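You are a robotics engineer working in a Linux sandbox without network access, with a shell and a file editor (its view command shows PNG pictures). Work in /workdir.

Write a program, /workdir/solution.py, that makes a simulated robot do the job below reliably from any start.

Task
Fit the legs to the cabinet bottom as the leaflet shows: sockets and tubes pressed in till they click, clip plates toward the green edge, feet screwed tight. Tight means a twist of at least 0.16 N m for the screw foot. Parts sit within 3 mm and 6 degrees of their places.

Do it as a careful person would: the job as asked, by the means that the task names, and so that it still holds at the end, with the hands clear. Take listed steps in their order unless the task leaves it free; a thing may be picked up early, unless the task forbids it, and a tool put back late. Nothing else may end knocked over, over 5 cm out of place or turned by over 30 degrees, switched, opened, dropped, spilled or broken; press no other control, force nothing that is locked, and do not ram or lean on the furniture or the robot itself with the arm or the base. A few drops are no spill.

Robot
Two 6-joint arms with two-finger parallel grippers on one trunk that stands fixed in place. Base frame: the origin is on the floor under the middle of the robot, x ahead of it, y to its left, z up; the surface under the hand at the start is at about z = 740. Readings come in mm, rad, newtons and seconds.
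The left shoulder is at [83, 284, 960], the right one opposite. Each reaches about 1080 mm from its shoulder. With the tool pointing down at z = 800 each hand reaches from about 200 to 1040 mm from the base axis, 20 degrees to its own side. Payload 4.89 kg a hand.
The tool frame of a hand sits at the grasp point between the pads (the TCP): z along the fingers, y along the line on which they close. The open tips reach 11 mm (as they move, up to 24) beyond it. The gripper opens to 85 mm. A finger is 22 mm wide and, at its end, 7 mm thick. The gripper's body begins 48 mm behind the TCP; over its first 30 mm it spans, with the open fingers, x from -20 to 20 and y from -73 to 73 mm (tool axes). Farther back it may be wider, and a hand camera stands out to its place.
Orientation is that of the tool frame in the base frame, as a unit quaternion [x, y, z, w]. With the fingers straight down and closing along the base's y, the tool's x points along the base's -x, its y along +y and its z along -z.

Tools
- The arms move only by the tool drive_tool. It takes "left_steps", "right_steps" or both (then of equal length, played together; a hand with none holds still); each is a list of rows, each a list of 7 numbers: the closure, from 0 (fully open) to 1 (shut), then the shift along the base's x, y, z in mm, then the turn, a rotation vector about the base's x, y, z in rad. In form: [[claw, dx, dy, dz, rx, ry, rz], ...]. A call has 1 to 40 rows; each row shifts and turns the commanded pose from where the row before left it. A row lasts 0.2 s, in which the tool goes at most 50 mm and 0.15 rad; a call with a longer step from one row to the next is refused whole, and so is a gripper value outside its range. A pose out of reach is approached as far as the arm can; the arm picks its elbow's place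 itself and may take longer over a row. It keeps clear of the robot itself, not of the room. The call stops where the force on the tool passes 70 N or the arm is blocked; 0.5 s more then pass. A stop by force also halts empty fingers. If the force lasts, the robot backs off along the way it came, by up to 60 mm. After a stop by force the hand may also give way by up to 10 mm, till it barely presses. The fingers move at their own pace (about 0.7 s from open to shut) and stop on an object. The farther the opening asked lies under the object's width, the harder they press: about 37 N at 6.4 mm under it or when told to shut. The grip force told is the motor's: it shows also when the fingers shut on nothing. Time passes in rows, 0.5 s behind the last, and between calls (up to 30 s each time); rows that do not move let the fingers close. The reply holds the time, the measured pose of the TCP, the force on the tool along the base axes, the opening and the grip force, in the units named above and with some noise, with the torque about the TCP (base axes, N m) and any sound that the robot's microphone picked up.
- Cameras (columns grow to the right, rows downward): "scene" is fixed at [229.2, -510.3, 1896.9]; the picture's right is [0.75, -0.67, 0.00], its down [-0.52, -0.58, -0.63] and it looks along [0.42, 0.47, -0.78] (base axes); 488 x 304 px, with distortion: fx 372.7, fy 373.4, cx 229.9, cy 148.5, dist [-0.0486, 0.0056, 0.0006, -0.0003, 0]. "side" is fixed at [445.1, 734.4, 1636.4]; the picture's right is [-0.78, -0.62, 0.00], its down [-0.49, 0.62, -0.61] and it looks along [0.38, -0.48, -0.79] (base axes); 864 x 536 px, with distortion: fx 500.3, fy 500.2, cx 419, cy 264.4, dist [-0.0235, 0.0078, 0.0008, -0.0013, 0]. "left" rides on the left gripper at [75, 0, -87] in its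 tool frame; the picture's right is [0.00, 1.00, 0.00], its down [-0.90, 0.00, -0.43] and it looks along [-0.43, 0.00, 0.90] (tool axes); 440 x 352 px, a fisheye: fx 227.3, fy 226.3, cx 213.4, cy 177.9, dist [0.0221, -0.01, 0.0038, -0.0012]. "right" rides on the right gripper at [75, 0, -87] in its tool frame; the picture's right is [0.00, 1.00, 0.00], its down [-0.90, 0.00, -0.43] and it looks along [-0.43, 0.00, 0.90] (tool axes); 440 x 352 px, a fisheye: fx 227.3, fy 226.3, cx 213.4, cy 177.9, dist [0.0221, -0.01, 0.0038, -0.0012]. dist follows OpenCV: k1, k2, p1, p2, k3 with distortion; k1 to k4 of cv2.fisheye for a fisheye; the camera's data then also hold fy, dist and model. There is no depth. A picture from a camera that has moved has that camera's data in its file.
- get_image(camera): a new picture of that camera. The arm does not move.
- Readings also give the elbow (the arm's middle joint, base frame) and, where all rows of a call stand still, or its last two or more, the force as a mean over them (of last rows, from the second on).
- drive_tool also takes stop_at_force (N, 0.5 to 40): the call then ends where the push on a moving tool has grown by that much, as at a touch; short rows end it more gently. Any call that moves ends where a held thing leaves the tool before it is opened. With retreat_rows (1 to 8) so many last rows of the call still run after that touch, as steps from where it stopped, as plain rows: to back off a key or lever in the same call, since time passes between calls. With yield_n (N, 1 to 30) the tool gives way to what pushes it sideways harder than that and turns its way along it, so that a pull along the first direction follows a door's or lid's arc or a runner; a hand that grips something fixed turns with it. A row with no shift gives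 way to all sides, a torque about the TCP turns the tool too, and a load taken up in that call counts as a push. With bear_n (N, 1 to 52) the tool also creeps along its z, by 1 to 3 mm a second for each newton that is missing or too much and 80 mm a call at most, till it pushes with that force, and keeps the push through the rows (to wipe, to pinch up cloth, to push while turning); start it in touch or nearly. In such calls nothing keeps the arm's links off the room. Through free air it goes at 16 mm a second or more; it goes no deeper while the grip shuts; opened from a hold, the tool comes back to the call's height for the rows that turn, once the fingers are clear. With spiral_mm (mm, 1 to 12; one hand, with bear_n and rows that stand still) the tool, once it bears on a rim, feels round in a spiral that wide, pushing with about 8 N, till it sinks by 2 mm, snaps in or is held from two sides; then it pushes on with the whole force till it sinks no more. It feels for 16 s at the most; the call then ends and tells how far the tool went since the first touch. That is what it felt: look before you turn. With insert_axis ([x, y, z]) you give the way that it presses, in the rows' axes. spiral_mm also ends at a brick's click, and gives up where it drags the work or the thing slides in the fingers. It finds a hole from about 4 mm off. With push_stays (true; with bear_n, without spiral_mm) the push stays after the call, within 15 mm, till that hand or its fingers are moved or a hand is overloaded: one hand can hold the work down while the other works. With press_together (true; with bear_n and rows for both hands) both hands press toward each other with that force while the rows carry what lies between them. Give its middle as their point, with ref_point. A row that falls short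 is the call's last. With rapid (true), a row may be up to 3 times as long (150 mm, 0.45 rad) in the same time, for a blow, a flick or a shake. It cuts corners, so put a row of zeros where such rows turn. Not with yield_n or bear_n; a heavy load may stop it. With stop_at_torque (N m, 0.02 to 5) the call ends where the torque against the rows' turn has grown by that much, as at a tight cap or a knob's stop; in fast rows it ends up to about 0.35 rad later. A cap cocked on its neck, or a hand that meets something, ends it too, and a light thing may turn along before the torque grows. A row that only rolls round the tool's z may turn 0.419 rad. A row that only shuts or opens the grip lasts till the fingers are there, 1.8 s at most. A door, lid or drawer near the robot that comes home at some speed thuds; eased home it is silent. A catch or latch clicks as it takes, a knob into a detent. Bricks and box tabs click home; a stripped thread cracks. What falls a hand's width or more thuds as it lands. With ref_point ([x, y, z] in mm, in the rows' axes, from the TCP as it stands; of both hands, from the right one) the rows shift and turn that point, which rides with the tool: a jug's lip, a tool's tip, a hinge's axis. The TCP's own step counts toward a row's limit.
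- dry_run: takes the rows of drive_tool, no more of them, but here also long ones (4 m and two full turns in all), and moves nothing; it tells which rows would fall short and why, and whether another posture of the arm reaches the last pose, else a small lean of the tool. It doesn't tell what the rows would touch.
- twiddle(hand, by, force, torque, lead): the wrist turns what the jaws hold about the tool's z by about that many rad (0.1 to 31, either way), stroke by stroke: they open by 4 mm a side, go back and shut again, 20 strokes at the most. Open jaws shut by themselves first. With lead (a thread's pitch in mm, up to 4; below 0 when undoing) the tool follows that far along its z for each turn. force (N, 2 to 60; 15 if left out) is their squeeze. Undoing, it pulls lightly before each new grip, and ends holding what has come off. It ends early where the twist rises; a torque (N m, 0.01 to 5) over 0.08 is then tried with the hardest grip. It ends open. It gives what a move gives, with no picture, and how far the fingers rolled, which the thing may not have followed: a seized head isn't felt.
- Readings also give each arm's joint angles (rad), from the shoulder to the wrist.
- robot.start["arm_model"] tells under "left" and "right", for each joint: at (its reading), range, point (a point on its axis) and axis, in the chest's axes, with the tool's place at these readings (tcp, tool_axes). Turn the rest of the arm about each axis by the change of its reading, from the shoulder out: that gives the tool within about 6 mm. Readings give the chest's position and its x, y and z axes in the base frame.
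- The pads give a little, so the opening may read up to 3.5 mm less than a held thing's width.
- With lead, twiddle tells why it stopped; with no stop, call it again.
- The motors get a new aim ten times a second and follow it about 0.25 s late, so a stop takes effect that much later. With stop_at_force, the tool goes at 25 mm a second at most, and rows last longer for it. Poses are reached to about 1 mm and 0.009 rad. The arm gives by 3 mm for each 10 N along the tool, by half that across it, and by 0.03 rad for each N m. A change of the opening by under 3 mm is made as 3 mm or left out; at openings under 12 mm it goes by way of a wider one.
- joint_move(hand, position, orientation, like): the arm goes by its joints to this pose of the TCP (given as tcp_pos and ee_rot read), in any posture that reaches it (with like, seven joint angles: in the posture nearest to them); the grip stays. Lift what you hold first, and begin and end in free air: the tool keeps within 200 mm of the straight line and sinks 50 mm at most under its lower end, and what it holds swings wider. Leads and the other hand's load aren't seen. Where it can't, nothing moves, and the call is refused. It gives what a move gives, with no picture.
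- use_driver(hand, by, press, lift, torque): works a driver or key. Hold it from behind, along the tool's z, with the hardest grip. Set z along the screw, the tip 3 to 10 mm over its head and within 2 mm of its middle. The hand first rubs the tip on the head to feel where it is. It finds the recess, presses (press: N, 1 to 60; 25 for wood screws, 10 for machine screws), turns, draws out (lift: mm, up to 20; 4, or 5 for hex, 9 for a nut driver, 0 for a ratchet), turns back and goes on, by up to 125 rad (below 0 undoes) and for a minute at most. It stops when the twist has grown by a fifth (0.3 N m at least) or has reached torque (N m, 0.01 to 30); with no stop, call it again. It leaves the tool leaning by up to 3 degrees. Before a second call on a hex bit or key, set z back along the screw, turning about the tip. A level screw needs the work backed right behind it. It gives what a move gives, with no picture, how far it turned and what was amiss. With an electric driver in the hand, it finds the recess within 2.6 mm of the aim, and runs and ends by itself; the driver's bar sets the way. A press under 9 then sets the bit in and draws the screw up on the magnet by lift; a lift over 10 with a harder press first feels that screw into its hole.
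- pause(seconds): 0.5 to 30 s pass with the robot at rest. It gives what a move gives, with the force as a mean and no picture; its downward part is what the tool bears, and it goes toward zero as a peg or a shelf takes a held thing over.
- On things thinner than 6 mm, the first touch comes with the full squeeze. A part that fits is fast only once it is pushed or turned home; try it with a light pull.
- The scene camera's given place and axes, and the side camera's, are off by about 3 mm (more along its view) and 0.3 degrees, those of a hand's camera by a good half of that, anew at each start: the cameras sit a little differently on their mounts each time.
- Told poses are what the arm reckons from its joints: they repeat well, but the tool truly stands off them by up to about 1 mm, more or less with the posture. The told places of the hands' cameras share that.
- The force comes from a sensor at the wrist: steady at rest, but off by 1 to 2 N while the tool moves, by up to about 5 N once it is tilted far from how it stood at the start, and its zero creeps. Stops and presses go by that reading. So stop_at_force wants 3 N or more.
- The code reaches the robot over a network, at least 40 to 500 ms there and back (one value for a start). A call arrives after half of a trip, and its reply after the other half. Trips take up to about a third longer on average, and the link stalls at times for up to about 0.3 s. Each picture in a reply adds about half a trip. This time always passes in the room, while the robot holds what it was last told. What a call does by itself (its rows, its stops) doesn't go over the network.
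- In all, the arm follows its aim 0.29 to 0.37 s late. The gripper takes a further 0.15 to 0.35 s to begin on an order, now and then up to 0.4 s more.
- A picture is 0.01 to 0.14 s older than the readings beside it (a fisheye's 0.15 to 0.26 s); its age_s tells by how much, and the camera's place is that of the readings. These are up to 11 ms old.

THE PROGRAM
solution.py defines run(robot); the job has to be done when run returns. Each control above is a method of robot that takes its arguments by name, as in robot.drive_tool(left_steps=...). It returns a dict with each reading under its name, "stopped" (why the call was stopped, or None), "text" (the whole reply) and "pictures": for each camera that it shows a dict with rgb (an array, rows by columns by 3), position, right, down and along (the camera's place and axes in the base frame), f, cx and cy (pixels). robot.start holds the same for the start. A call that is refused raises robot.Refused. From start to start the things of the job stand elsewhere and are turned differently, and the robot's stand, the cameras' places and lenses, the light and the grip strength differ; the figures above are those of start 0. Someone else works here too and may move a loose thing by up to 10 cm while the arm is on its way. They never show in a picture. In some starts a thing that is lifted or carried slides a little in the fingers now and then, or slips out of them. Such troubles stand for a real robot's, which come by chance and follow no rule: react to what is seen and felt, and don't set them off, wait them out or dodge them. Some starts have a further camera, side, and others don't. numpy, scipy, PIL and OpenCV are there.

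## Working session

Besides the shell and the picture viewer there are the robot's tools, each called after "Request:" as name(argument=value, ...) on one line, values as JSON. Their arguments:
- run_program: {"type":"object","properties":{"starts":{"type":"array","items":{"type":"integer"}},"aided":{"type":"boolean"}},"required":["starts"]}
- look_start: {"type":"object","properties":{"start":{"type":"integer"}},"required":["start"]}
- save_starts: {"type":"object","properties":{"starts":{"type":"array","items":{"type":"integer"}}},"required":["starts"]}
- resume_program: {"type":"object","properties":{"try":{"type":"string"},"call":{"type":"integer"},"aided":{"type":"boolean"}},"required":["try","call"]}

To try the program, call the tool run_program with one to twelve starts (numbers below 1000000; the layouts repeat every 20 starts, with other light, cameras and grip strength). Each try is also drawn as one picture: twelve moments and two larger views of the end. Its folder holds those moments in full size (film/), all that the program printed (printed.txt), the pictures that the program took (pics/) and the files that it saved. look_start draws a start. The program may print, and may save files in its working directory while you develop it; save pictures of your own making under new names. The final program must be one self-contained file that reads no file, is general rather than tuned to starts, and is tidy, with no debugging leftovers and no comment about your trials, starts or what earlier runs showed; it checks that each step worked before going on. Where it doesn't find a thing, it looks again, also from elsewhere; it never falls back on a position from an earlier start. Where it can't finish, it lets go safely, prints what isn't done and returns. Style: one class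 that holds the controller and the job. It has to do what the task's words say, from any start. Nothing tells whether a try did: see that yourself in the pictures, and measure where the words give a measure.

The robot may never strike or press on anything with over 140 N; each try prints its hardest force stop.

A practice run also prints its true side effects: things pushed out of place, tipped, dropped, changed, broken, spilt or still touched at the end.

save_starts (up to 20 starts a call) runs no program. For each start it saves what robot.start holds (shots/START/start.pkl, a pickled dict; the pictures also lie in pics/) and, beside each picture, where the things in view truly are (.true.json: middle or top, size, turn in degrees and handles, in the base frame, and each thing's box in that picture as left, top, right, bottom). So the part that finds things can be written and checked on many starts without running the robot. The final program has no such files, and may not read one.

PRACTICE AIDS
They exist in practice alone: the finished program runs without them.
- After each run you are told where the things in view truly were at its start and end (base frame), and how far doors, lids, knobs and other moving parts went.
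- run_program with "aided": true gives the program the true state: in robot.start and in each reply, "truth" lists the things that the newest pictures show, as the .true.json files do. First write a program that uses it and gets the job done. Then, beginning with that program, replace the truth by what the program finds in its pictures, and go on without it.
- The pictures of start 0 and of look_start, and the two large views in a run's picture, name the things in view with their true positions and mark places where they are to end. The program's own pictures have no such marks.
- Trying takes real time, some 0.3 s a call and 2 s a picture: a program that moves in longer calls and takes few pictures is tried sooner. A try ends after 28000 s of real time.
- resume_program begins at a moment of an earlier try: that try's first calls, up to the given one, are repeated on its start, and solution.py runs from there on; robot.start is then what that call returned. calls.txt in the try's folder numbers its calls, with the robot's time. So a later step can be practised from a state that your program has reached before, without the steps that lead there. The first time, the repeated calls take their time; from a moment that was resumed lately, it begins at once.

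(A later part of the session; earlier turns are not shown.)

Request:
run_program(starts=[21,22,23,24,25,26,27,28,29,30,31,32], aided=true)

```text
start 21: the program ran to its end; ended at 1860 s after 620 calls; force stops 0; side effects: none; picture: runs/015_start21/film.png
truly, at the start (base frame, mm): kickboard clip middle [859.0, 554.0, 749.0], turned -115.0 degrees; kickboard clip middle [877.0, -158.0, 749.0], turned -53.0 degrees; peg socket middle [752.0, 511.0, 760.0], turned -90.0 degrees; leg tube middle [935.0, 474.0, 802.0], turned -68.0 degrees; screw foot middle [633.0, 480.0, 760.0], turned -77.0 degrees; peg socket middle [770.0, -145.0, 760.0], turned -114.0 degrees; leg tube middle [979.0, -70.0, 802.0], turned -103.0 degrees; screw foot middle [641.0, -121.0, 760.0], turned -85.0 degrees; peg socket middle [715.0, 615.0, 760.0], turned -85.0 degrees; leg tube middle [1013.0, 471.0, 802.0], turned -73.0 degrees; screw foot middle [629.0, 613.0, 760.0], turned -109.0 degrees; peg socket middle [838.0, -280.0, 760.0], turned -86.0 degrees; leg tube middle [938.0, -228.0, 802.0], turned -71.0 degrees; screw foot middle [655.0, -234.0, 760.0], turned -86.0 degrees; cabinet bottom panel middle [794.0, 175.0, 749.0], turned -90.0 degrees
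truly, at the end (base frame, mm): kickboard clip middle [706.0, 363.0, 797.0], turned -90.0 degrees; kickboard clip middle [1154.0, -194.0, 749.0], turned 164.0 degrees; peg socket middle [877.0, 363.0, 768.0], turned -90.0 degrees; leg tube middle [877.0, 363.0, 826.0], turned -68.0 degrees; screw foot middle [877.0, 363.0, 888.0], turned -69.0 degrees; peg socket middle [877.0, -17.0, 768.0], turned -90.0 degrees; leg tube middle [877.0, -17.0, 826.0], turned -103.0 degrees; screw foot middle [877.0, -17.0, 888.0], turned -60.0 degrees; peg socket middle [713.0, 363.0, 768.0], turned -90.0 degrees; leg tube middle [713.0, 363.0, 826.0], turned -43.0 degrees; screw foot middle [713.0, 363.0, 888.0], turned -98.0 degrees; peg socket middle [713.0, -17.0, 768.0], turned 0.0 degrees; leg tube middle [713.0, -17.0, 826.0], turned -1.0 degrees; screw foot middle [655.0, -234.0, 760.0], turned -86.0 degrees
Setback: a socket isn't where it was
  at call 58
Setback: the clip can't be brought to its place as it is held
  at call 270
Setback: the clip can't be brought to its place as it is held
  at call 294
Setback: the clip can't be brought to its place as it is held
  at call 318
Setback: the clip can't be brought to its place as it is held
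  at call 318
Setback: the clip slipped out of the right hand
  at call 335
Setback: no loose clip is in sight
  at call 335
Setback: no hand can take a clip as it lies
  at call 360
Setback: no hand can take a clip as it lies
  at call 384
Not done: front right clip, front right foot
calls 620 sim 1859.8 real 1825

start 22: the program ran to its end; ended at 1489 s after 572 calls; force stops 1, the hardest at 70 N; side effects: none; picture: runs/015_start22/film.png
truly, at the start (base frame, mm): kickboard clip middle [864.0, 473.0, 749.0], turned -102.0 degrees; kickboard clip middle [860.0, -203.0, 749.0], turned -37.0 degrees; peg socket middle [737.0, 474.0, 760.0], turned -90.0 degrees; leg tube middle [954.0, 525.0, 802.0], turned -72.0 degrees; screw foot middle [639.0, 513.0, 760.0], turned -104.0 degrees; peg socket middle [771.0, -135.0, 760.0], turned -90.0 degrees; leg tube middle [898.0, -121.0, 802.0], turned -86.0 degrees; screw foot middle [693.0, -149.0, 760.0], turned -83.0 degrees; peg socket middle [848.0, 637.0, 760.0], turned -127.0 degrees; leg tube middle [1010.0, 606.0, 802.0], turned -120.0 degrees; screw foot middle [691.0, 614.0, 760.0], turned -101.0 degrees; peg socket middle [759.0, -243.0, 760.0], turned -40.0 degrees; leg tube middle [1020.0, -220.0, 802.0], turned -79.0 degrees; screw foot middle [629.0, -241.0, 760.0], turned -64.0 degrees; cabinet bottom panel middle [794.0, 175.0, 749.0], turned -90.0 degrees
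truly, at the end (base frame, mm): kickboard clip middle [709.0, 360.0, 797.0], turned -90.0 degrees; kickboard clip middle [709.0, -21.0, 797.0], turned -82.0 degrees; peg socket middle [879.0, 360.0, 768.0], turned -90.0 degrees; leg tube middle [879.0, 360.0, 826.0], turned -72.0 degrees; screw foot middle [879.0, 360.0, 888.0], turned -95.0 degrees; peg socket middle [880.0, -20.0, 768.0], turned -90.0 degrees; leg tube middle [880.0, -20.0, 826.0], turned -76.0 degrees; screw foot middle [880.0, -20.0, 888.0], turned -68.0 degrees; peg socket middle [715.0, 360.0, 768.0], turned -90.0 degrees; leg tube middle [715.0, 360.0, 826.0], turned -120.0 degrees; screw foot middle [715.0, 360.0, 888.0], turned -93.0 degrees; peg socket middle [716.0, -20.0, 768.0], turned 0.0 degrees; leg tube middle [716.0, -20.0, 826.0], turned -33.0 degrees; screw foot middle [716.0, -20.0, 888.0], turned 5.0 degrees
Setback: a socket isn't where it was
  at call 60
All legs are fitted.
calls 572 sim 1489.2 real 1882

start 23: the program ran to its end; ended at 1737 s after 587 calls; force stops 0; side effects: none; picture: runs/015_start23/film.png
truly, at the start (base frame, mm): kickboard clip middle [841.0, 470.0, 749.0], turned -88.0 degrees; kickboard clip middle [978.0, -60.0, 749.0], turned -50.0 degrees; peg socket middle [768.0, 503.0, 760.0], turned -94.0 degrees; leg tube middle [930.0, 513.0, 802.0], turned -107.0 degrees; screw foot middle [663.0, 499.0, 760.0], turned -108.0 degrees; peg socket middle [754.0, -155.0, 760.0], turned -100.0 degrees; leg tube middle [1027.0, -138.0, 802.0], turned -97.0 degrees; screw foot middle [667.0, -121.0, 760.0], turned -89.0 degrees; peg socket middle [770.0, 590.0, 760.0], turned -94.0 degrees; leg tube middle [839.0, 647.0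, 802.0], turned -119.0 degrees; screw foot middle [690.0, 599.0, 760.0], turned -85.0 degrees; peg socket middle [823.0, -275.0, 760.0], turned -93.0 degrees; leg tube middle [937.0, -189.0, 802.0], turned -75.0 degrees; screw foot middle [633.0, -252.0, 760.0], turned -90.0 degrees
truly, at the end (base frame, mm): kickboard clip middle [699.0, 355.0, 797.0], turned -86.0 degrees; kickboard clip middle [698.0, -25.0, 797.0], turned -86.0 degrees; peg socket middle [869.0, 354.0, 768.0], turned -90.0 degrees; leg tube middle [869.0, 354.0, 826.0], turned -107.0 degrees; screw foot middle [869.0, 354.0, 888.0], turned -99.0 degrees; peg socket middle [868.0, -26.0, 768.0], turned -90.0 degrees; leg tube middle [704.0, -25.0, 826.0], turned -87.0 degrees; screw foot middle [868.0, -26.0, 888.0], turned -73.0 degrees; peg socket middle [705.0, 355.0, 768.0], turned -90.0 degrees; leg tube middle [705.0, 355.0, 826.0], turned -119.0 degrees; screw foot middle [705.0, 355.0, 888.0], turned -77.0 degrees; peg socket middle [704.0, -25.0, 768.0], turned 0.0 degrees; leg tube middle [868.0, -26.0, 826.0], turned -25.0 degrees; screw foot middle [704.0, -25.0, 888.0], turned -26.0 degrees
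Setback: the front left holes aren't where they were
  at call 61
Setback: a foot isn't where it was
  at call 279
Setback: the foot didn't go into its place
  at call 513
All legs are fitted.
calls 587 sim 1737.3 real 2210

start 24: the program ran to its end; ended at 1656 s after 664 calls; force stops 0; side effects: none; picture: runs/015_start24/film.png
truly, at the start (base frame, mm): kickboard clip middle [945.0, 477.0, 749.0], turned -81.0 degrees; kickboard clip middle [906.0, -201.0, 749.0], turned -37.0 degrees; peg socket middle [719.0, 492.0, 760.0], turned -89.0 degrees; leg tube middle [925.0, 539.0, 802.0], turned -86.0 degrees; screw foot middle [637.0, 476.0, 760.0], turned -101.0 degrees; peg socket middle [763.0, -142.0, 760.0], turned -112.0 degrees; leg tube middle [976.0, -99.0, 802.0], turned -59.0 degrees; screw foot middle [676.0, -143.0, 760.0], turned -92.0 degrees; peg socket middle [742.0, 604.0, 760.0], turned -120.0 degrees; leg tube middle [927.0, 635.0, 802.0], turned -77.0 degrees; screw foot middle [648.0, 613.0, 760.0], turned -72.0 degrees; peg socket middle [720.0, -269.0, 760.0], turned -96.0 degrees; leg tube middle [1038.0, -148.0, 802.0], turned -70.0 degrees; screw foot middle [642.0, -275.0, 760.0], turned -91.0 degrees; cabinet bottom panel middle [794.0, 175.0, 749.0], turned -90.0 degrees
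truly, at the end (base frame, mm): kickboard clip middle [710.0, 364.0, 797.0], turned -82.0 degrees; kickboard clip middle [956.0, -290.0, 749.0], turned 0.0 degrees; peg socket middle [881.0, 361.0, 768.0], turned -91.0 degrees; leg tube middle [881.0, 361.0, 826.0], turned -87.0 degrees; screw foot middle [881.0, 361.0, 888.0], turned -95.0 degrees; peg socket middle [872.0, -19.0, 768.0], turned -91.0 degrees; leg tube middle [872.0, -19.0, 826.0], turned -60.0 degrees; screw foot middle [872.0, -19.0, 888.0], turned -79.0 degrees; peg socket middle [717.0, 365.0, 768.0], turned -91.0 degrees; leg tube middle [717.0, 365.0, 826.0], turned -78.0 degrees; screw foot middle [717.0, 365.0, 888.0], turned -64.0 degrees; peg socket middle [708.0, -15.0, 768.0], turned -1.0 degrees; leg tube middle [708.0, -15.0, 826.0], turned -30.0 degrees; screw foot middle [642.0, -275.0, 760.0], turned -91.0 degrees
Setback: the tube slipped out of the right hand
  at call 195
Setback: the jaws didn't close on the clip
  at call 252
Setback: the clip slipped out of the right hand
  at call 311
Setback: no hand can take a clip as it lies
  at call 336
Setback: no hand can take a clip as it lies
  at call 360
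Setback: no hand can take a clip as it lies
  at call 385
Setback: no hand can take a clip as it lies
  at call 410
Setback: no hand can take a clip as it lies
  at call 434
Not done: front right clip, front right foot
calls 664 sim 1655.8 real 1660

start 25: the program ran to its end; ended at 33 s after 24 calls; force stops 0; side effects: none; picture: runs/015_start25/film.png
truly, at the start (base frame, mm): kickboard clip middle [869.0, 590.0, 749.0], turned -118.0 degrees; kickboard clip middle [826.0, -198.0, 749.0], turned -87.0 degrees; peg socket middle [777.0, 508.0, 760.0], turned -91.0 degrees; leg tube middle [937.0, 495.0, 802.0], turned -113.0 degrees; screw foot middle [630.0, 506.0, 760.0], turned -105.0 degrees; peg socket middle [777.0, -131.0, 760.0], turned -93.0 degrees; leg tube middle [974.0, -122.0, 802.0], turned -96.0 degrees; screw foot middle [621.0, -166.0, 760.0], turned -95.0 degrees; peg socket middle [778.0, 623.0, 760.0], turned -95.0 degrees; leg tube middle [1009.0, 598.0, 802.0], turned -115.0 degrees; screw foot middle [666.0, 603.0, 760.0], turned -90.0 degrees; peg socket middle [823.0, -289.0, 760.0], turned -108.0 degrees; leg tube middle [924.0, -192.0, 802.0], turned -74.0 degrees; screw foot middle [643.0, -251.0, 760.0], turned -118.0 degrees; cabinet bottom panel middle [794.0, 175.0, 749.0], turned -90.0 degrees
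truly, at the end (base frame, mm): kickboard clip middle [869.0, 590.0, 749.0], turned -118.0 degrees; kickboard clip middle [826.0, -198.0, 749.0], turned -87.0 degrees; peg socket middle [777.0, 508.0, 760.0], turned -91.0 degrees; leg tube middle [937.0, 495.0, 802.0], turned -113.0 degrees; screw foot middle [630.0, 506.0, 760.0], turned -105.0 degrees; peg socket middle [777.0, -131.0, 760.0], turned -93.0 degrees; leg tube middle [974.0, -122.0, 802.0], turned -96.0 degrees; screw foot middle [621.0, -166.0, 760.0], turned -95.0 degrees; peg socket middle [778.0, 623.0, 760.0], turned -95.0 degrees; leg tube middle [1009.0, 598.0, 802.0], turned -115.0 degrees; screw foot middle [666.0, 603.0, 760.0], turned -90.0 degrees; peg socket middle [823.0, -289.0, 760.0], turned -108.0 degrees; leg tube middle [924.0, -192.0, 802.0], turned -74.0 degrees; screw foot middle [643.0, -251.0, 760.0], turned -118.0 degrees; cabinet bottom panel middle [794.0, 175.0, 749.0], turned -90.0 degrees
Setback: the right hand has no clear way
  at call 6
Setback: the right hand has no clear way
  at call 9
Setback: the right hand has no clear way
  at call 12
Setback: the right hand has no clear way
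  at call 15
Setback: the right hand has no clear way
  at call 18
Setback: the right hand has no clear way
  at call 21
Setback: the right hand fell short of a pose
  at call 24
Not done: rear left socket, front left socket, rear right socket, front right socket, rear left tube, front left tube, rear right tube, front right tube, front left clip, front right clip, rear left foot, front left foot, rear right foot, front right foot
calls 24 sim 33.1 real 17

start 26: the program ran to its end; ended at 1890 s after 783 calls; force stops 0; side effects: none; picture: runs/015_start26/film.png
truly, at the start (base frame, mm): kickboard clip middle [868.0, 487.0, 749.0], turned -89.0 degrees; kickboard clip middle [822.0, -122.0, 749.0], turned -72.0 degrees; peg socket middle [771.0, 510.0, 760.0], turned -85.0 degrees; leg tube middle [968.0, 500.0, 802.0], turned -65.0 degrees; screw foot middle [685.0, 495.0, 760.0], turned -122.0 degrees; peg socket middle [741.0, -141.0, 760.0], turned -85.0 degrees; leg tube middle [1031.0, -124.0, 802.0], turned -79.0 degrees; screw foot middle [655.0, -134.0, 760.0], turned -68.0 degrees; peg socket middle [840.0, 623.0, 760.0], turned -91.0 degrees; leg tube middle [915.0, 633.0, 802.0], turned -58.0 degrees; screw foot middle [687.0, 620.0, 760.0], turned -66.0 degrees; peg socket middle [750.0, -275.0, 760.0], turned -69.0 degrees; leg tube middle [951.0, -202.0, 802.0], turned -56.0 degrees; screw foot middle [643.0, -227.0, 760.0], turned -111.0 degrees
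truly, at the end (base frame, mm): kickboard clip middle [708.0, 361.0, 797.0], turned -90.0 degrees; kickboard clip middle [822.0, -122.0, 749.0], turned -72.0 degrees; peg socket middle [878.0, 359.0, 768.0], turned -90.0 degrees; leg tube middle [878.0, 359.0, 826.0], turned -66.0 degrees; screw foot middle [878.0, 359.0, 888.0], turned -114.0 degrees; peg socket middle [711.0, -19.0, 768.0], turned -90.0 degrees; leg tube middle [711.0, -19.0, 826.0], turned -70.0 degrees; screw foot middle [655.0, -134.0, 760.0], turned -68.0 degrees; peg socket middle [714.0, 361.0, 768.0], turned -90.0 degrees; leg tube middle [714.0, 361.0, 826.0], turned -58.0 degrees; screw foot middle [714.0, 361.0, 888.0], turned -56.0 degrees; peg socket middle [875.0, -21.0, 768.0], turned 0.0 degrees; leg tube middle [875.0, -21.0, 826.0], turned -6.0 degrees; screw foot middle [875.0, -21.0, 888.0], turned -92.0 degrees
Setback: a tube isn't where it was
  at call 75
Setback: no loose socket is in sight
  at call 120
Setback: no loose socket is in sight
  at call 144
Setback: no loose socket is in sight
  at call 168
Setback: no loose socket is in sight
  at call 193
Setback: a tube isn't where it was
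  at call 242
Setback: no loose tube is in sight
  at call 308
Setback: the tube didn't go into its place
  at call 371
Setback: a clip isn't where it was
  at call 433
Setback: no loose clip is in sight
  at call 457
Setback: no loose clip is in sight
  at call 481
Setback: no loose clip is in sight
  at call 506
Setback: no loose clip is in sight
  at call 531
Setback: no loose clip is in sight
  at call 555
Not done: front right clip, front right foot
calls 783 sim 1890.0 real 1836

start 27: the program ran to its end; ended at 1875 s after 840 calls; force stops 0; side effects: lg clip1 is still touched; picture: runs/015_start27/film.png
truly, at the start (base frame, mm): kickboard clip middle [846.0, 489.0, 749.0], turned -106.0 degrees; kickboard clip middle [796.0, -223.0, 749.0], turned -61.0 degrees; peg socket middle [762.0, 498.0, 760.0], turned -91.0 degrees; leg tube middle [928.0, 479.0, 802.0], turned -89.0 degrees; screw foot middle [684.0, 510.0, 760.0], turned -76.0 degrees; peg socket middle [768.0, -135.0, 760.0], turned -78.0 degrees; leg tube middle [1030.0, -105.0, 802.0], turned -127.0 degrees; screw foot middle [628.0, -161.0, 760.0], turned -84.0 degrees; peg socket middle [779.0, 631.0, 760.0], turned -80.0 degrees; leg tube middle [951.0, 565.0, 802.0], turned -125.0 degrees; screw foot middle [666.0, 607.0, 760.0], turned -73.0 degrees; peg socket middle [875.0, -276.0, 760.0], turned -98.0 degrees; leg tube middle [954.0, -277.0, 802.0], turned -98.0 degrees; screw foot middle [626.0, -238.0, 760.0], turned -88.0 degrees; cabinet bottom panel middle [794.0, 175.0, 749.0], turned -90.0 degrees
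truly, at the end (base frame, mm): kickboard clip middle [708.0, 363.0, 797.0], turned -90.0 degrees; kickboard clip middle [505.0, -136.0, 1014.0], turned 0.0 degrees; peg socket middle [878.0, 364.0, 768.0], turned -90.0 degrees; leg tube middle [878.0, 364.0, 826.0], turned -89.0 degrees; screw foot middle [684.0, 510.0, 760.0], turned -76.0 degrees; peg socket middle [879.0, -17.0, 768.0], turned -90.0 degrees; leg tube middle [879.0, -16.0, 826.0], turned -126.0 degrees; screw foot middle [628.0, -161.0, 760.0], turned -84.0 degrees; peg socket middle [714.0, 363.0, 768.0], turned -90.0 degrees; leg tube middle [714.0, 363.0, 826.0], turned -125.0 degrees; screw foot middle [666.0, 607.0, 760.0], turned -73.0 degrees; peg socket middle [715.0, -17.0, 768.0], turned 0.0 degrees; leg tube middle [715.0, -17.0, 826.0], turned -18.0 degrees; screw foot middle [626.0, -238.0, 760.0], turned -88.0 degrees
  at call 329
Setback: the clip can't be brought to its place as it is held
  at call 329
Setback: the clip can't be brought to its place as it is held
  at call 353
Setback: the clip isn't seen between the pads
  at call 379
Setback: the clip isn't seen between the pads
  at call 381
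Setback: the clip can't be brought to its place as it is held
  at call 381
Setback: the clip can't be brought to its place as it is held
  at call 405
Setback: the clip isn't seen between the pads
  at call 431
Setback: the clip can't be brought to its place as it is held
  at call 431
Setback: the clip can't be brought to its place as it is held
  at call 455
Setback: the clip isn't seen between the pads
  at call 481
Setback: the clip can't be brought to its place as it is held
  at call 481
Setback: the clip can't be brought to its place as it is held
  at call 505
Setback: the clip isn't seen between the pads
  at call 531
Setback: the clip isn't seen between the pads
  at call 533
Setback: the clip can't be brought to its place as it is held
  at call 533
Setback: the clip can't be brought to its place as it is held
  at call 557
Setback: the clip isn't seen between the pads
  at call 583
Setback: the clip can't be brought to its place as it is held
  at call 583
Setback: the clip can't be brought to its place as it is held
  at call 607
Setback: the clip isn't seen between the pads
  at call 633
Setback: the clip can't be brought to its place as it is held
  at call 633
Setback: the clip can't be brought to its place as it is held
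  at call 657
Setback: the clip isn't seen between the pads
  at call 683
Setback: the clip isn't seen between the pads
  at call 685
Setback: the clip can't be brought to its place as it is held
  at call 685
Setback: the clip can't be brought to its place as it is held
  at call 709
Setback: the clip isn't seen between the pads
  at call 735
Setback: the clip can't be brought to its place as it is held
  at call 735
Setback: the clip can't be brought to its place as it is held
  at call 759
Setback: the clip isn't seen between the pads
  at call 785
Setback: the clip can't be brought to its place as it is held
  at call 785
Setback: the clip can't be brought to its place as it is held
  at call 809
Setback: the clip isn't seen between the pads
  at call 835
Setback: the clip isn't seen between the pads
  at call 837
Not done: front right clip, rear left foot, front left foot, rear right foot, front right foot
calls 840 sim 1874.5 real 1810

start 28: the program ran to its end; ended at 1551 s after 577 calls; force stops 0; side effects: none; picture: runs/015_start28/film.png
truly, at the start (base frame, mm): kickboard clip middle [857.0, 544.0, 749.0], turned -129.0 degrees; kickboard clip middle [927.0, -214.0, 749.0], turned -60.0 degrees; peg socket middle [763.0, 492.0, 760.0], turned -65.0 degrees; leg tube middle [890.0, 479.0, 802.0], turned -87.0 degrees; screw foot middle [662.0, 508.0, 760.0], turned -94.0 degrees; peg socket middle [747.0, -153.0, 760.0], turned -95.0 degrees; leg tube middle [857.0, -120.0, 802.0], turned -93.0 degrees; screw foot middle [641.0, -132.0, 760.0], turned -90.0 degrees; peg socket middle [844.0, 628.0, 760.0], turned -86.0 degrees; leg tube middle [1025.0, 572.0, 802.0], turned -85.0 degrees; screw foot middle [656.0, 602.0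, 760.0], turned -94.0 degrees; peg socket middle [741.0, -255.0, 760.0], turned -109.0 degrees; leg tube middle [1024.0, -119.0, 802.0], turned -92.0 degrees; screw foot middle [625.0, -236.0, 760.0], turned -105.0 degrees; cabinet bottom panel middle [794.0, 175.0, 749.0], turned -90.0 degrees
truly, at the end (base frame, mm): kickboard clip middle [710.0, 363.0, 797.0], turned -86.0 degrees; kickboard clip middle [709.0, -18.0, 797.0], turned -83.0 degrees; peg socket middle [880.0, 362.0, 768.0], turned -90.0 degrees; leg tube middle [880.0, 362.0, 826.0], turned -87.0 degrees; screw foot middle [880.0, 362.0, 888.0], turned -84.0 degrees; peg socket middle [880.0, -18.0, 768.0], turned -90.0 degrees; leg tube middle [880.0, -18.0, 826.0], turned -84.0 degrees; screw foot middle [880.0, -18.0, 888.0], turned -60.0 degrees; peg socket middle [716.0, 363.0, 768.0], turned -90.0 degrees; leg tube middle [716.0, 363.0, 826.0], turned -95.0 degrees; screw foot middle [716.0, 363.0, 888.0], turned -108.0 degrees; peg socket middle [716.0, -17.0, 768.0], turned -90.0 degrees; leg tube middle [716.0, -17.0, 826.0], turned -92.0 degrees; screw foot middle [716.0, -17.0, 888.0], turned -65.0 degrees
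Setback: the jaws didn't close on the foot
  at call 330
All legs are fitted.
calls 577 sim 1550.4 real 1961

start 29: the program ran to its end; ended at 1861 s after 710 calls; force stops 0; side effects: none; picture: runs/015_start29/film.png
truly, at the start (base frame, mm): kickboard clip middle [935.0, 516.0, 749.0], turned -125.0 degrees; kickboard clip middle [853.0, -191.0, 749.0], turned -60.0 degrees; peg socket middle [759.0, 490.0, 760.0], turned -86.0 degrees; leg tube middle [1051.0, 429.0, 802.0], turned -107.0 degrees; screw foot middle [663.0, 469.0, 760.0], turned -92.0 degrees; peg socket middle [762.0, -136.0, 760.0], turned -102.0 degrees; leg tube middle [881.0, -117.0, 802.0], turned -55.0 degrees; screw foot middle [656.0, -130.0, 760.0], turned -76.0 degrees; peg socket middle [845.0, 627.0, 760.0], turned -73.0 degrees; leg tube middle [1022.0, 553.0, 802.0], turned -67.0 degrees; screw foot middle [665.0, 603.0, 760.0], turned -72.0 degrees; peg socket middle [775.0, -282.0, 760.0], turned -68.0 degrees; leg tube middle [890.0, -267.0, 802.0], turned -90.0 degrees; screw foot middle [675.0, -260.0, 760.0], turned -78.0 degrees; cabinet bottom panel middle [794.0, 175.0, 749.0], turned -90.0 degrees
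truly, at the end (base frame, mm): kickboard clip middle [710.0, 364.0, 797.0], turned -90.0 degrees; kickboard clip middle [853.0, -191.0, 749.0], turned -60.0 degrees; peg socket middle [880.0, 364.0, 768.0], turned -90.0 degrees; leg tube middle [716.0, 365.0, 826.0], turned -108.0 degrees; screw foot middle [880.0, 364.0, 888.0], turned -82.0 degrees; peg socket middle [879.0, -16.0, 768.0], turned -90.0 degrees; leg tube middle [879.0, -16.0, 826.0], turned -45.0 degrees; screw foot middle [879.0, -16.0, 888.0], turned -59.0 degrees; peg socket middle [716.0, 365.0, 768.0], turned -90.0 degrees; leg tube middle [880.0, 364.0, 826.0], turned -67.0 degrees; screw foot middle [716.0, 365.0, 888.0], turned -62.0 degrees; peg socket middle [775.0, -282.0, 760.0], turned -68.0 degrees; leg tube middle [890.0, -267.0, 802.0], turned -90.0 degrees; screw foot middle [675.0, -260.0, 760.0], turned -78.0 degrees
Setback: the jaws didn't close on the socket
  at call 39
Setback: the rear right holes aren't where they were
  at call 121
Setback: the rear right holes aren't where they were
  at call 147
Setback: the rear right holes aren't where they were
  at call 188
Setback: a tube isn't where it was
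  at call 234
Setback: a tube isn't where it was
  at call 263
Setback: a tube isn't where it was
  at call 292
Setback: a tube isn't where it was
  at call 321
Setback: a tube isn't where it was
  at call 350
Setback: a tube isn't where it was
  at call 379
Not done: front right socket, front right tube, front right clip, front right foot
calls 710 sim 1861.2 real 1788

start 30: the program ran to its end; ended at 1414 s after 581 calls; force stops 0; side effects: none; picture: runs/015_start30/film.png
truly, at the start (base frame, mm): kickboard clip middle [877.0, 561.0, 749.0], turned -91.0 degrees; kickboard clip middle [932.0, -195.0, 749.0], turned -83.0 degrees; peg socket middle [772.0, 514.0, 760.0], turned -85.0 degrees; leg tube middle [958.0, 464.0, 802.0], turned -104.0 degrees; screw foot middle [695.0, 499.0, 760.0], turned -87.0 degrees; peg socket middle [767.0, -151.0, 760.0], turned -95.0 degrees; leg tube middle [849.0, -111.0, 802.0], turned -84.0 degrees; screw foot middle [680.0, -162.0, 760.0], turned -79.0 degrees; peg socket middle [770.0, 590.0, 760.0], turned -94.0 degrees; leg tube middle [882.0, 638.0, 802.0], turned -70.0 degrees; screw foot middle [674.0, 622.0, 760.0], turned -56.0 degrees; peg socket middle [729.0, -280.0, 760.0], turned -105.0 degrees; leg tube middle [899.0, -266.0, 802.0], turned -81.0 degrees; screw foot middle [618.0, -264.0, 760.0], turned -94.0 degrees; cabinet bottom panel middle [794.0, 175.0, 749.0], turned -90.0 degrees
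truly, at the end (base frame, mm): kickboard clip middle [708.0, 363.0, 797.0], turned -90.0 degrees; kickboard clip middle [932.0, -195.0, 749.0], turned -83.0 degrees; peg socket middle [878.0, 362.0, 768.0], turned -90.0 degrees; leg tube middle [878.0, 362.0, 826.0], turned -104.0 degrees; screw foot middle [878.0, 362.0, 888.0], turned -77.0 degrees; peg socket middle [876.0, -18.0, 768.0], turned -90.0 degrees; leg tube middle [876.0, -18.0, 826.0], turned -73.0 degrees; screw foot middle [876.0, -18.0, 888.0], turned -58.0 degrees; peg socket middle [714.0, 363.0, 768.0], turned -90.0 degrees; leg tube middle [714.0, 363.0, 826.0], turned -70.0 degrees; screw foot middle [714.0, 363.0, 888.0], turned -45.0 degrees; peg socket middle [712.0, -17.0, 768.0], turned 0.0 degrees; leg tube middle [885.0, -177.0, 757.0], turned 9.0 degrees; screw foot middle [618.0, -264.0, 760.0], turned -94.0 degrees
Setback: the tube slipped out of the right hand
  at call 197
Setback: no hand can take a tube as it lies
  at call 222
Setback: no hand can take a tube as it lies
  at call 246
Setback: no hand can take a tube as it lies
  at call 271
Setback: no hand can take a tube as it lies
  at call 296
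Setback: no hand can take a tube as it lies
  at call 320
Not done: front right tube, front right clip, front right foot
calls 581 sim 1414.4 real 1476

start 31: the program ran to its end; ended at 1858 s after 614 calls; force stops 0; side effects: none; picture: runs/015_start31/film.png
truly, at the start (base frame, mm): kickboard clip middle [853.0, 518.0, 749.0], turned -132.0 degrees; kickboard clip middle [906.0, -190.0, 749.0], turned -54.0 degrees; peg socket middle [727.0, 496.0, 760.0], turned -85.0 degrees; leg tube middle [929.0, 510.0, 802.0], turned -79.0 degrees; screw foot middle [632.0, 484.0, 760.0], turned -86.0 degrees; peg socket middle [788.0, -121.0, 760.0], turned -94.0 degrees; leg tube middle [920.0, -112.0, 802.0], turned -76.0 degrees; screw foot middle [674.0, -152.0, 760.0], turned -57.0 degrees; peg socket middle [792.0, 640.0, 760.0], turned -73.0 degrees; leg tube middle [901.0, 620.0, 802.0], turned -74.0 degrees; screw foot middle [680.0, 615.0, 760.0], turned -64.0 degrees; peg socket middle [773.0, -239.0, 760.0], turned -86.0 degrees; leg tube middle [997.0, -255.0, 802.0], turned -68.0 degrees; screw foot middle [684.0, -252.0, 760.0], turned -96.0 degrees; cabinet bottom panel middle [794.0, 175.0, 749.0], turned -90.0 degrees
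truly, at the end (base frame, mm): kickboard clip middle [706.0, 360.0, 797.0], turned -89.0 degrees; kickboard clip middle [713.0, -20.0, 797.0], turned -89.0 degrees; peg socket middle [877.0, 362.0, 768.0], turned -89.0 degrees; leg tube middle [877.0, 362.0, 826.0], turned -79.0 degrees; screw foot middle [877.0, 362.0, 888.0], turned -76.0 degrees; peg socket middle [883.0, -18.0, 768.0], turned -89.0 degrees; leg tube middle [883.0, -18.0, 826.0], turned -65.0 degrees; screw foot middle [883.0, -18.0, 888.0], turned -26.0 degrees; peg socket middle [713.0, 360.0, 768.0], turned -89.0 degrees; leg tube middle [713.0, 360.0, 826.0], turned -73.0 degrees; screw foot middle [713.0, 360.0, 888.0], turned -52.0 degrees; peg socket middle [719.0, -20.0, 768.0], turned 1.0 degrees; leg tube middle [719.0, -20.0, 826.0], turned -8.0 degrees; screw foot middle [719.0, -20.0, 888.0], turned -35.0 degrees
Setback: the rear right holes aren't where they were
  at call 82
Setback: the clip didn't go over its tube
  at call 284
All legs are fitted.
calls 614 sim 1857.6 real 2335

start 32: the program ran to its end; ended at 1578 s after 603 calls; force stops 0; side effects: none; picture: runs/015_start32/film.png
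truly, at the start (base frame, mm): kickboard clip middle [915.0, 575.0, 749.0], turned -114.0 degrees; kickboard clip middle [892.0, -145.0, 749.0], turned -33.0 degrees; peg socket middle [756.0, 487.0, 760.0], turned -81.0 degrees; leg tube middle [890.0, 461.0, 802.0], turned -93.0 degrees; screw foot middle [670.0, 475.0, 760.0], turned -79.0 degrees; peg socket middle [769.0, -160.0, 760.0], turned -93.0 degrees; leg tube middle [1039.0, -24.0, 802.0], turned -73.0 degrees; screw foot middle [692.0, -156.0, 760.0], turned -82.0 degrees; peg socket middle [772.0, 578.0, 760.0], turned -98.0 degrees; leg tube middle [996.0, 521.0, 802.0], turned -97.0 degrees; screw foot middle [655.0, 572.0, 760.0], turned -95.0 degrees; peg socket middle [781.0, -275.0, 760.0], turned -94.0 degrees; leg tube middle [879.0, -270.0, 802.0], turned -125.0 degrees; screw foot middle [676.0, -252.0, 760.0], turned -73.0 degrees
truly, at the end (base frame, mm): kickboard clip middle [708.0, 364.0, 797.0], turned -86.0 degrees; kickboard clip middle [707.0, -17.0, 797.0], turned -89.0 degrees; peg socket middle [878.0, 364.0, 768.0], turned -90.0 degrees; leg tube middle [878.0, 364.0, 826.0], turned -93.0 degrees; screw foot middle [878.0, 364.0, 888.0], turned -70.0 degrees; peg socket middle [878.0, -16.0, 768.0], turned -90.0 degrees; leg tube middle [714.0, -16.0, 826.0], turned -73.0 degrees; screw foot middle [878.0, -16.0, 888.0], turned -63.0 degrees; peg socket middle [714.0, 364.0, 768.0], turned -90.0 degrees; leg tube middle [714.0, 364.0, 826.0], turned -98.0 degrees; screw foot middle [714.0, 364.0, 888.0], turned -87.0 degrees; peg socket middle [714.0, -16.0, 768.0], turned 0.0 degrees; leg tube middle [878.0, -16.0, 826.0], turned -45.0 degrees; screw foot middle [714.0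, -16.0, 888.0], turned 4.0 degrees
Setback: the socket didn't go into its place
  at call 71
Setback: the jaws didn't close on the foot
  at call 519
All legs are fitted.
calls 603 sim 1578.3 real 1982
```

```bash
cd /workdir; ls; ls src dev runs; wc -l src/*; cat mk.sh
```

```text
dev
mk.sh
pics
runs
shots
solution.py
src
start0
dev:
base.py
clipshape.py
debug_tail.py
geo.py
grid.py
mont.py
off.py
replay.py
resume.txt
shapes.py
track.py

runs:
002_start0
003_start0
004_start0
005_start0
006_start0
007_start0
008_start0
009_start1
009_start12
009_start13
009_start15
009_start16
009_start19
009_start2
009_start3
009_start6
009_start8
009_start9
010_start0
010_start8
011_start0
011_start8
012_start0
013_start0
014_start0
015_start21
015_start22
015_start23
015_start24
015_start25
015_start26
015_start27
015_start28
015_start29
015_start30
015_start31
015_start32

src:
00_head.py
05_init.py
10_geom.py
20_see.py
30_panel.py
40_parts.py
50_plan.py
60_move.py
70_job.py
   99 src/00_head.py
   30 src/05_init.py
   67 src/10_geom.py
  187 src/20_see.py
   75 src/30_panel.py
  124 src/40_parts.py
  174 src/50_plan.py
  147 src/60_move.py
  505 src/70_job.py
 1408 total
#!/bin/sh
cd /workdir; cat src/*.py > solution.py
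if [ "$1" = clean ]; then printf '\n\ndef run(robot):\n    LegFitter(robot).run()\n' >> solution.py; else cat dev/debug_tail.py >> solution.py; fi
python3 -c "import ast;ast.parse(open('solution.py').read())"; wc -l solution.py
```

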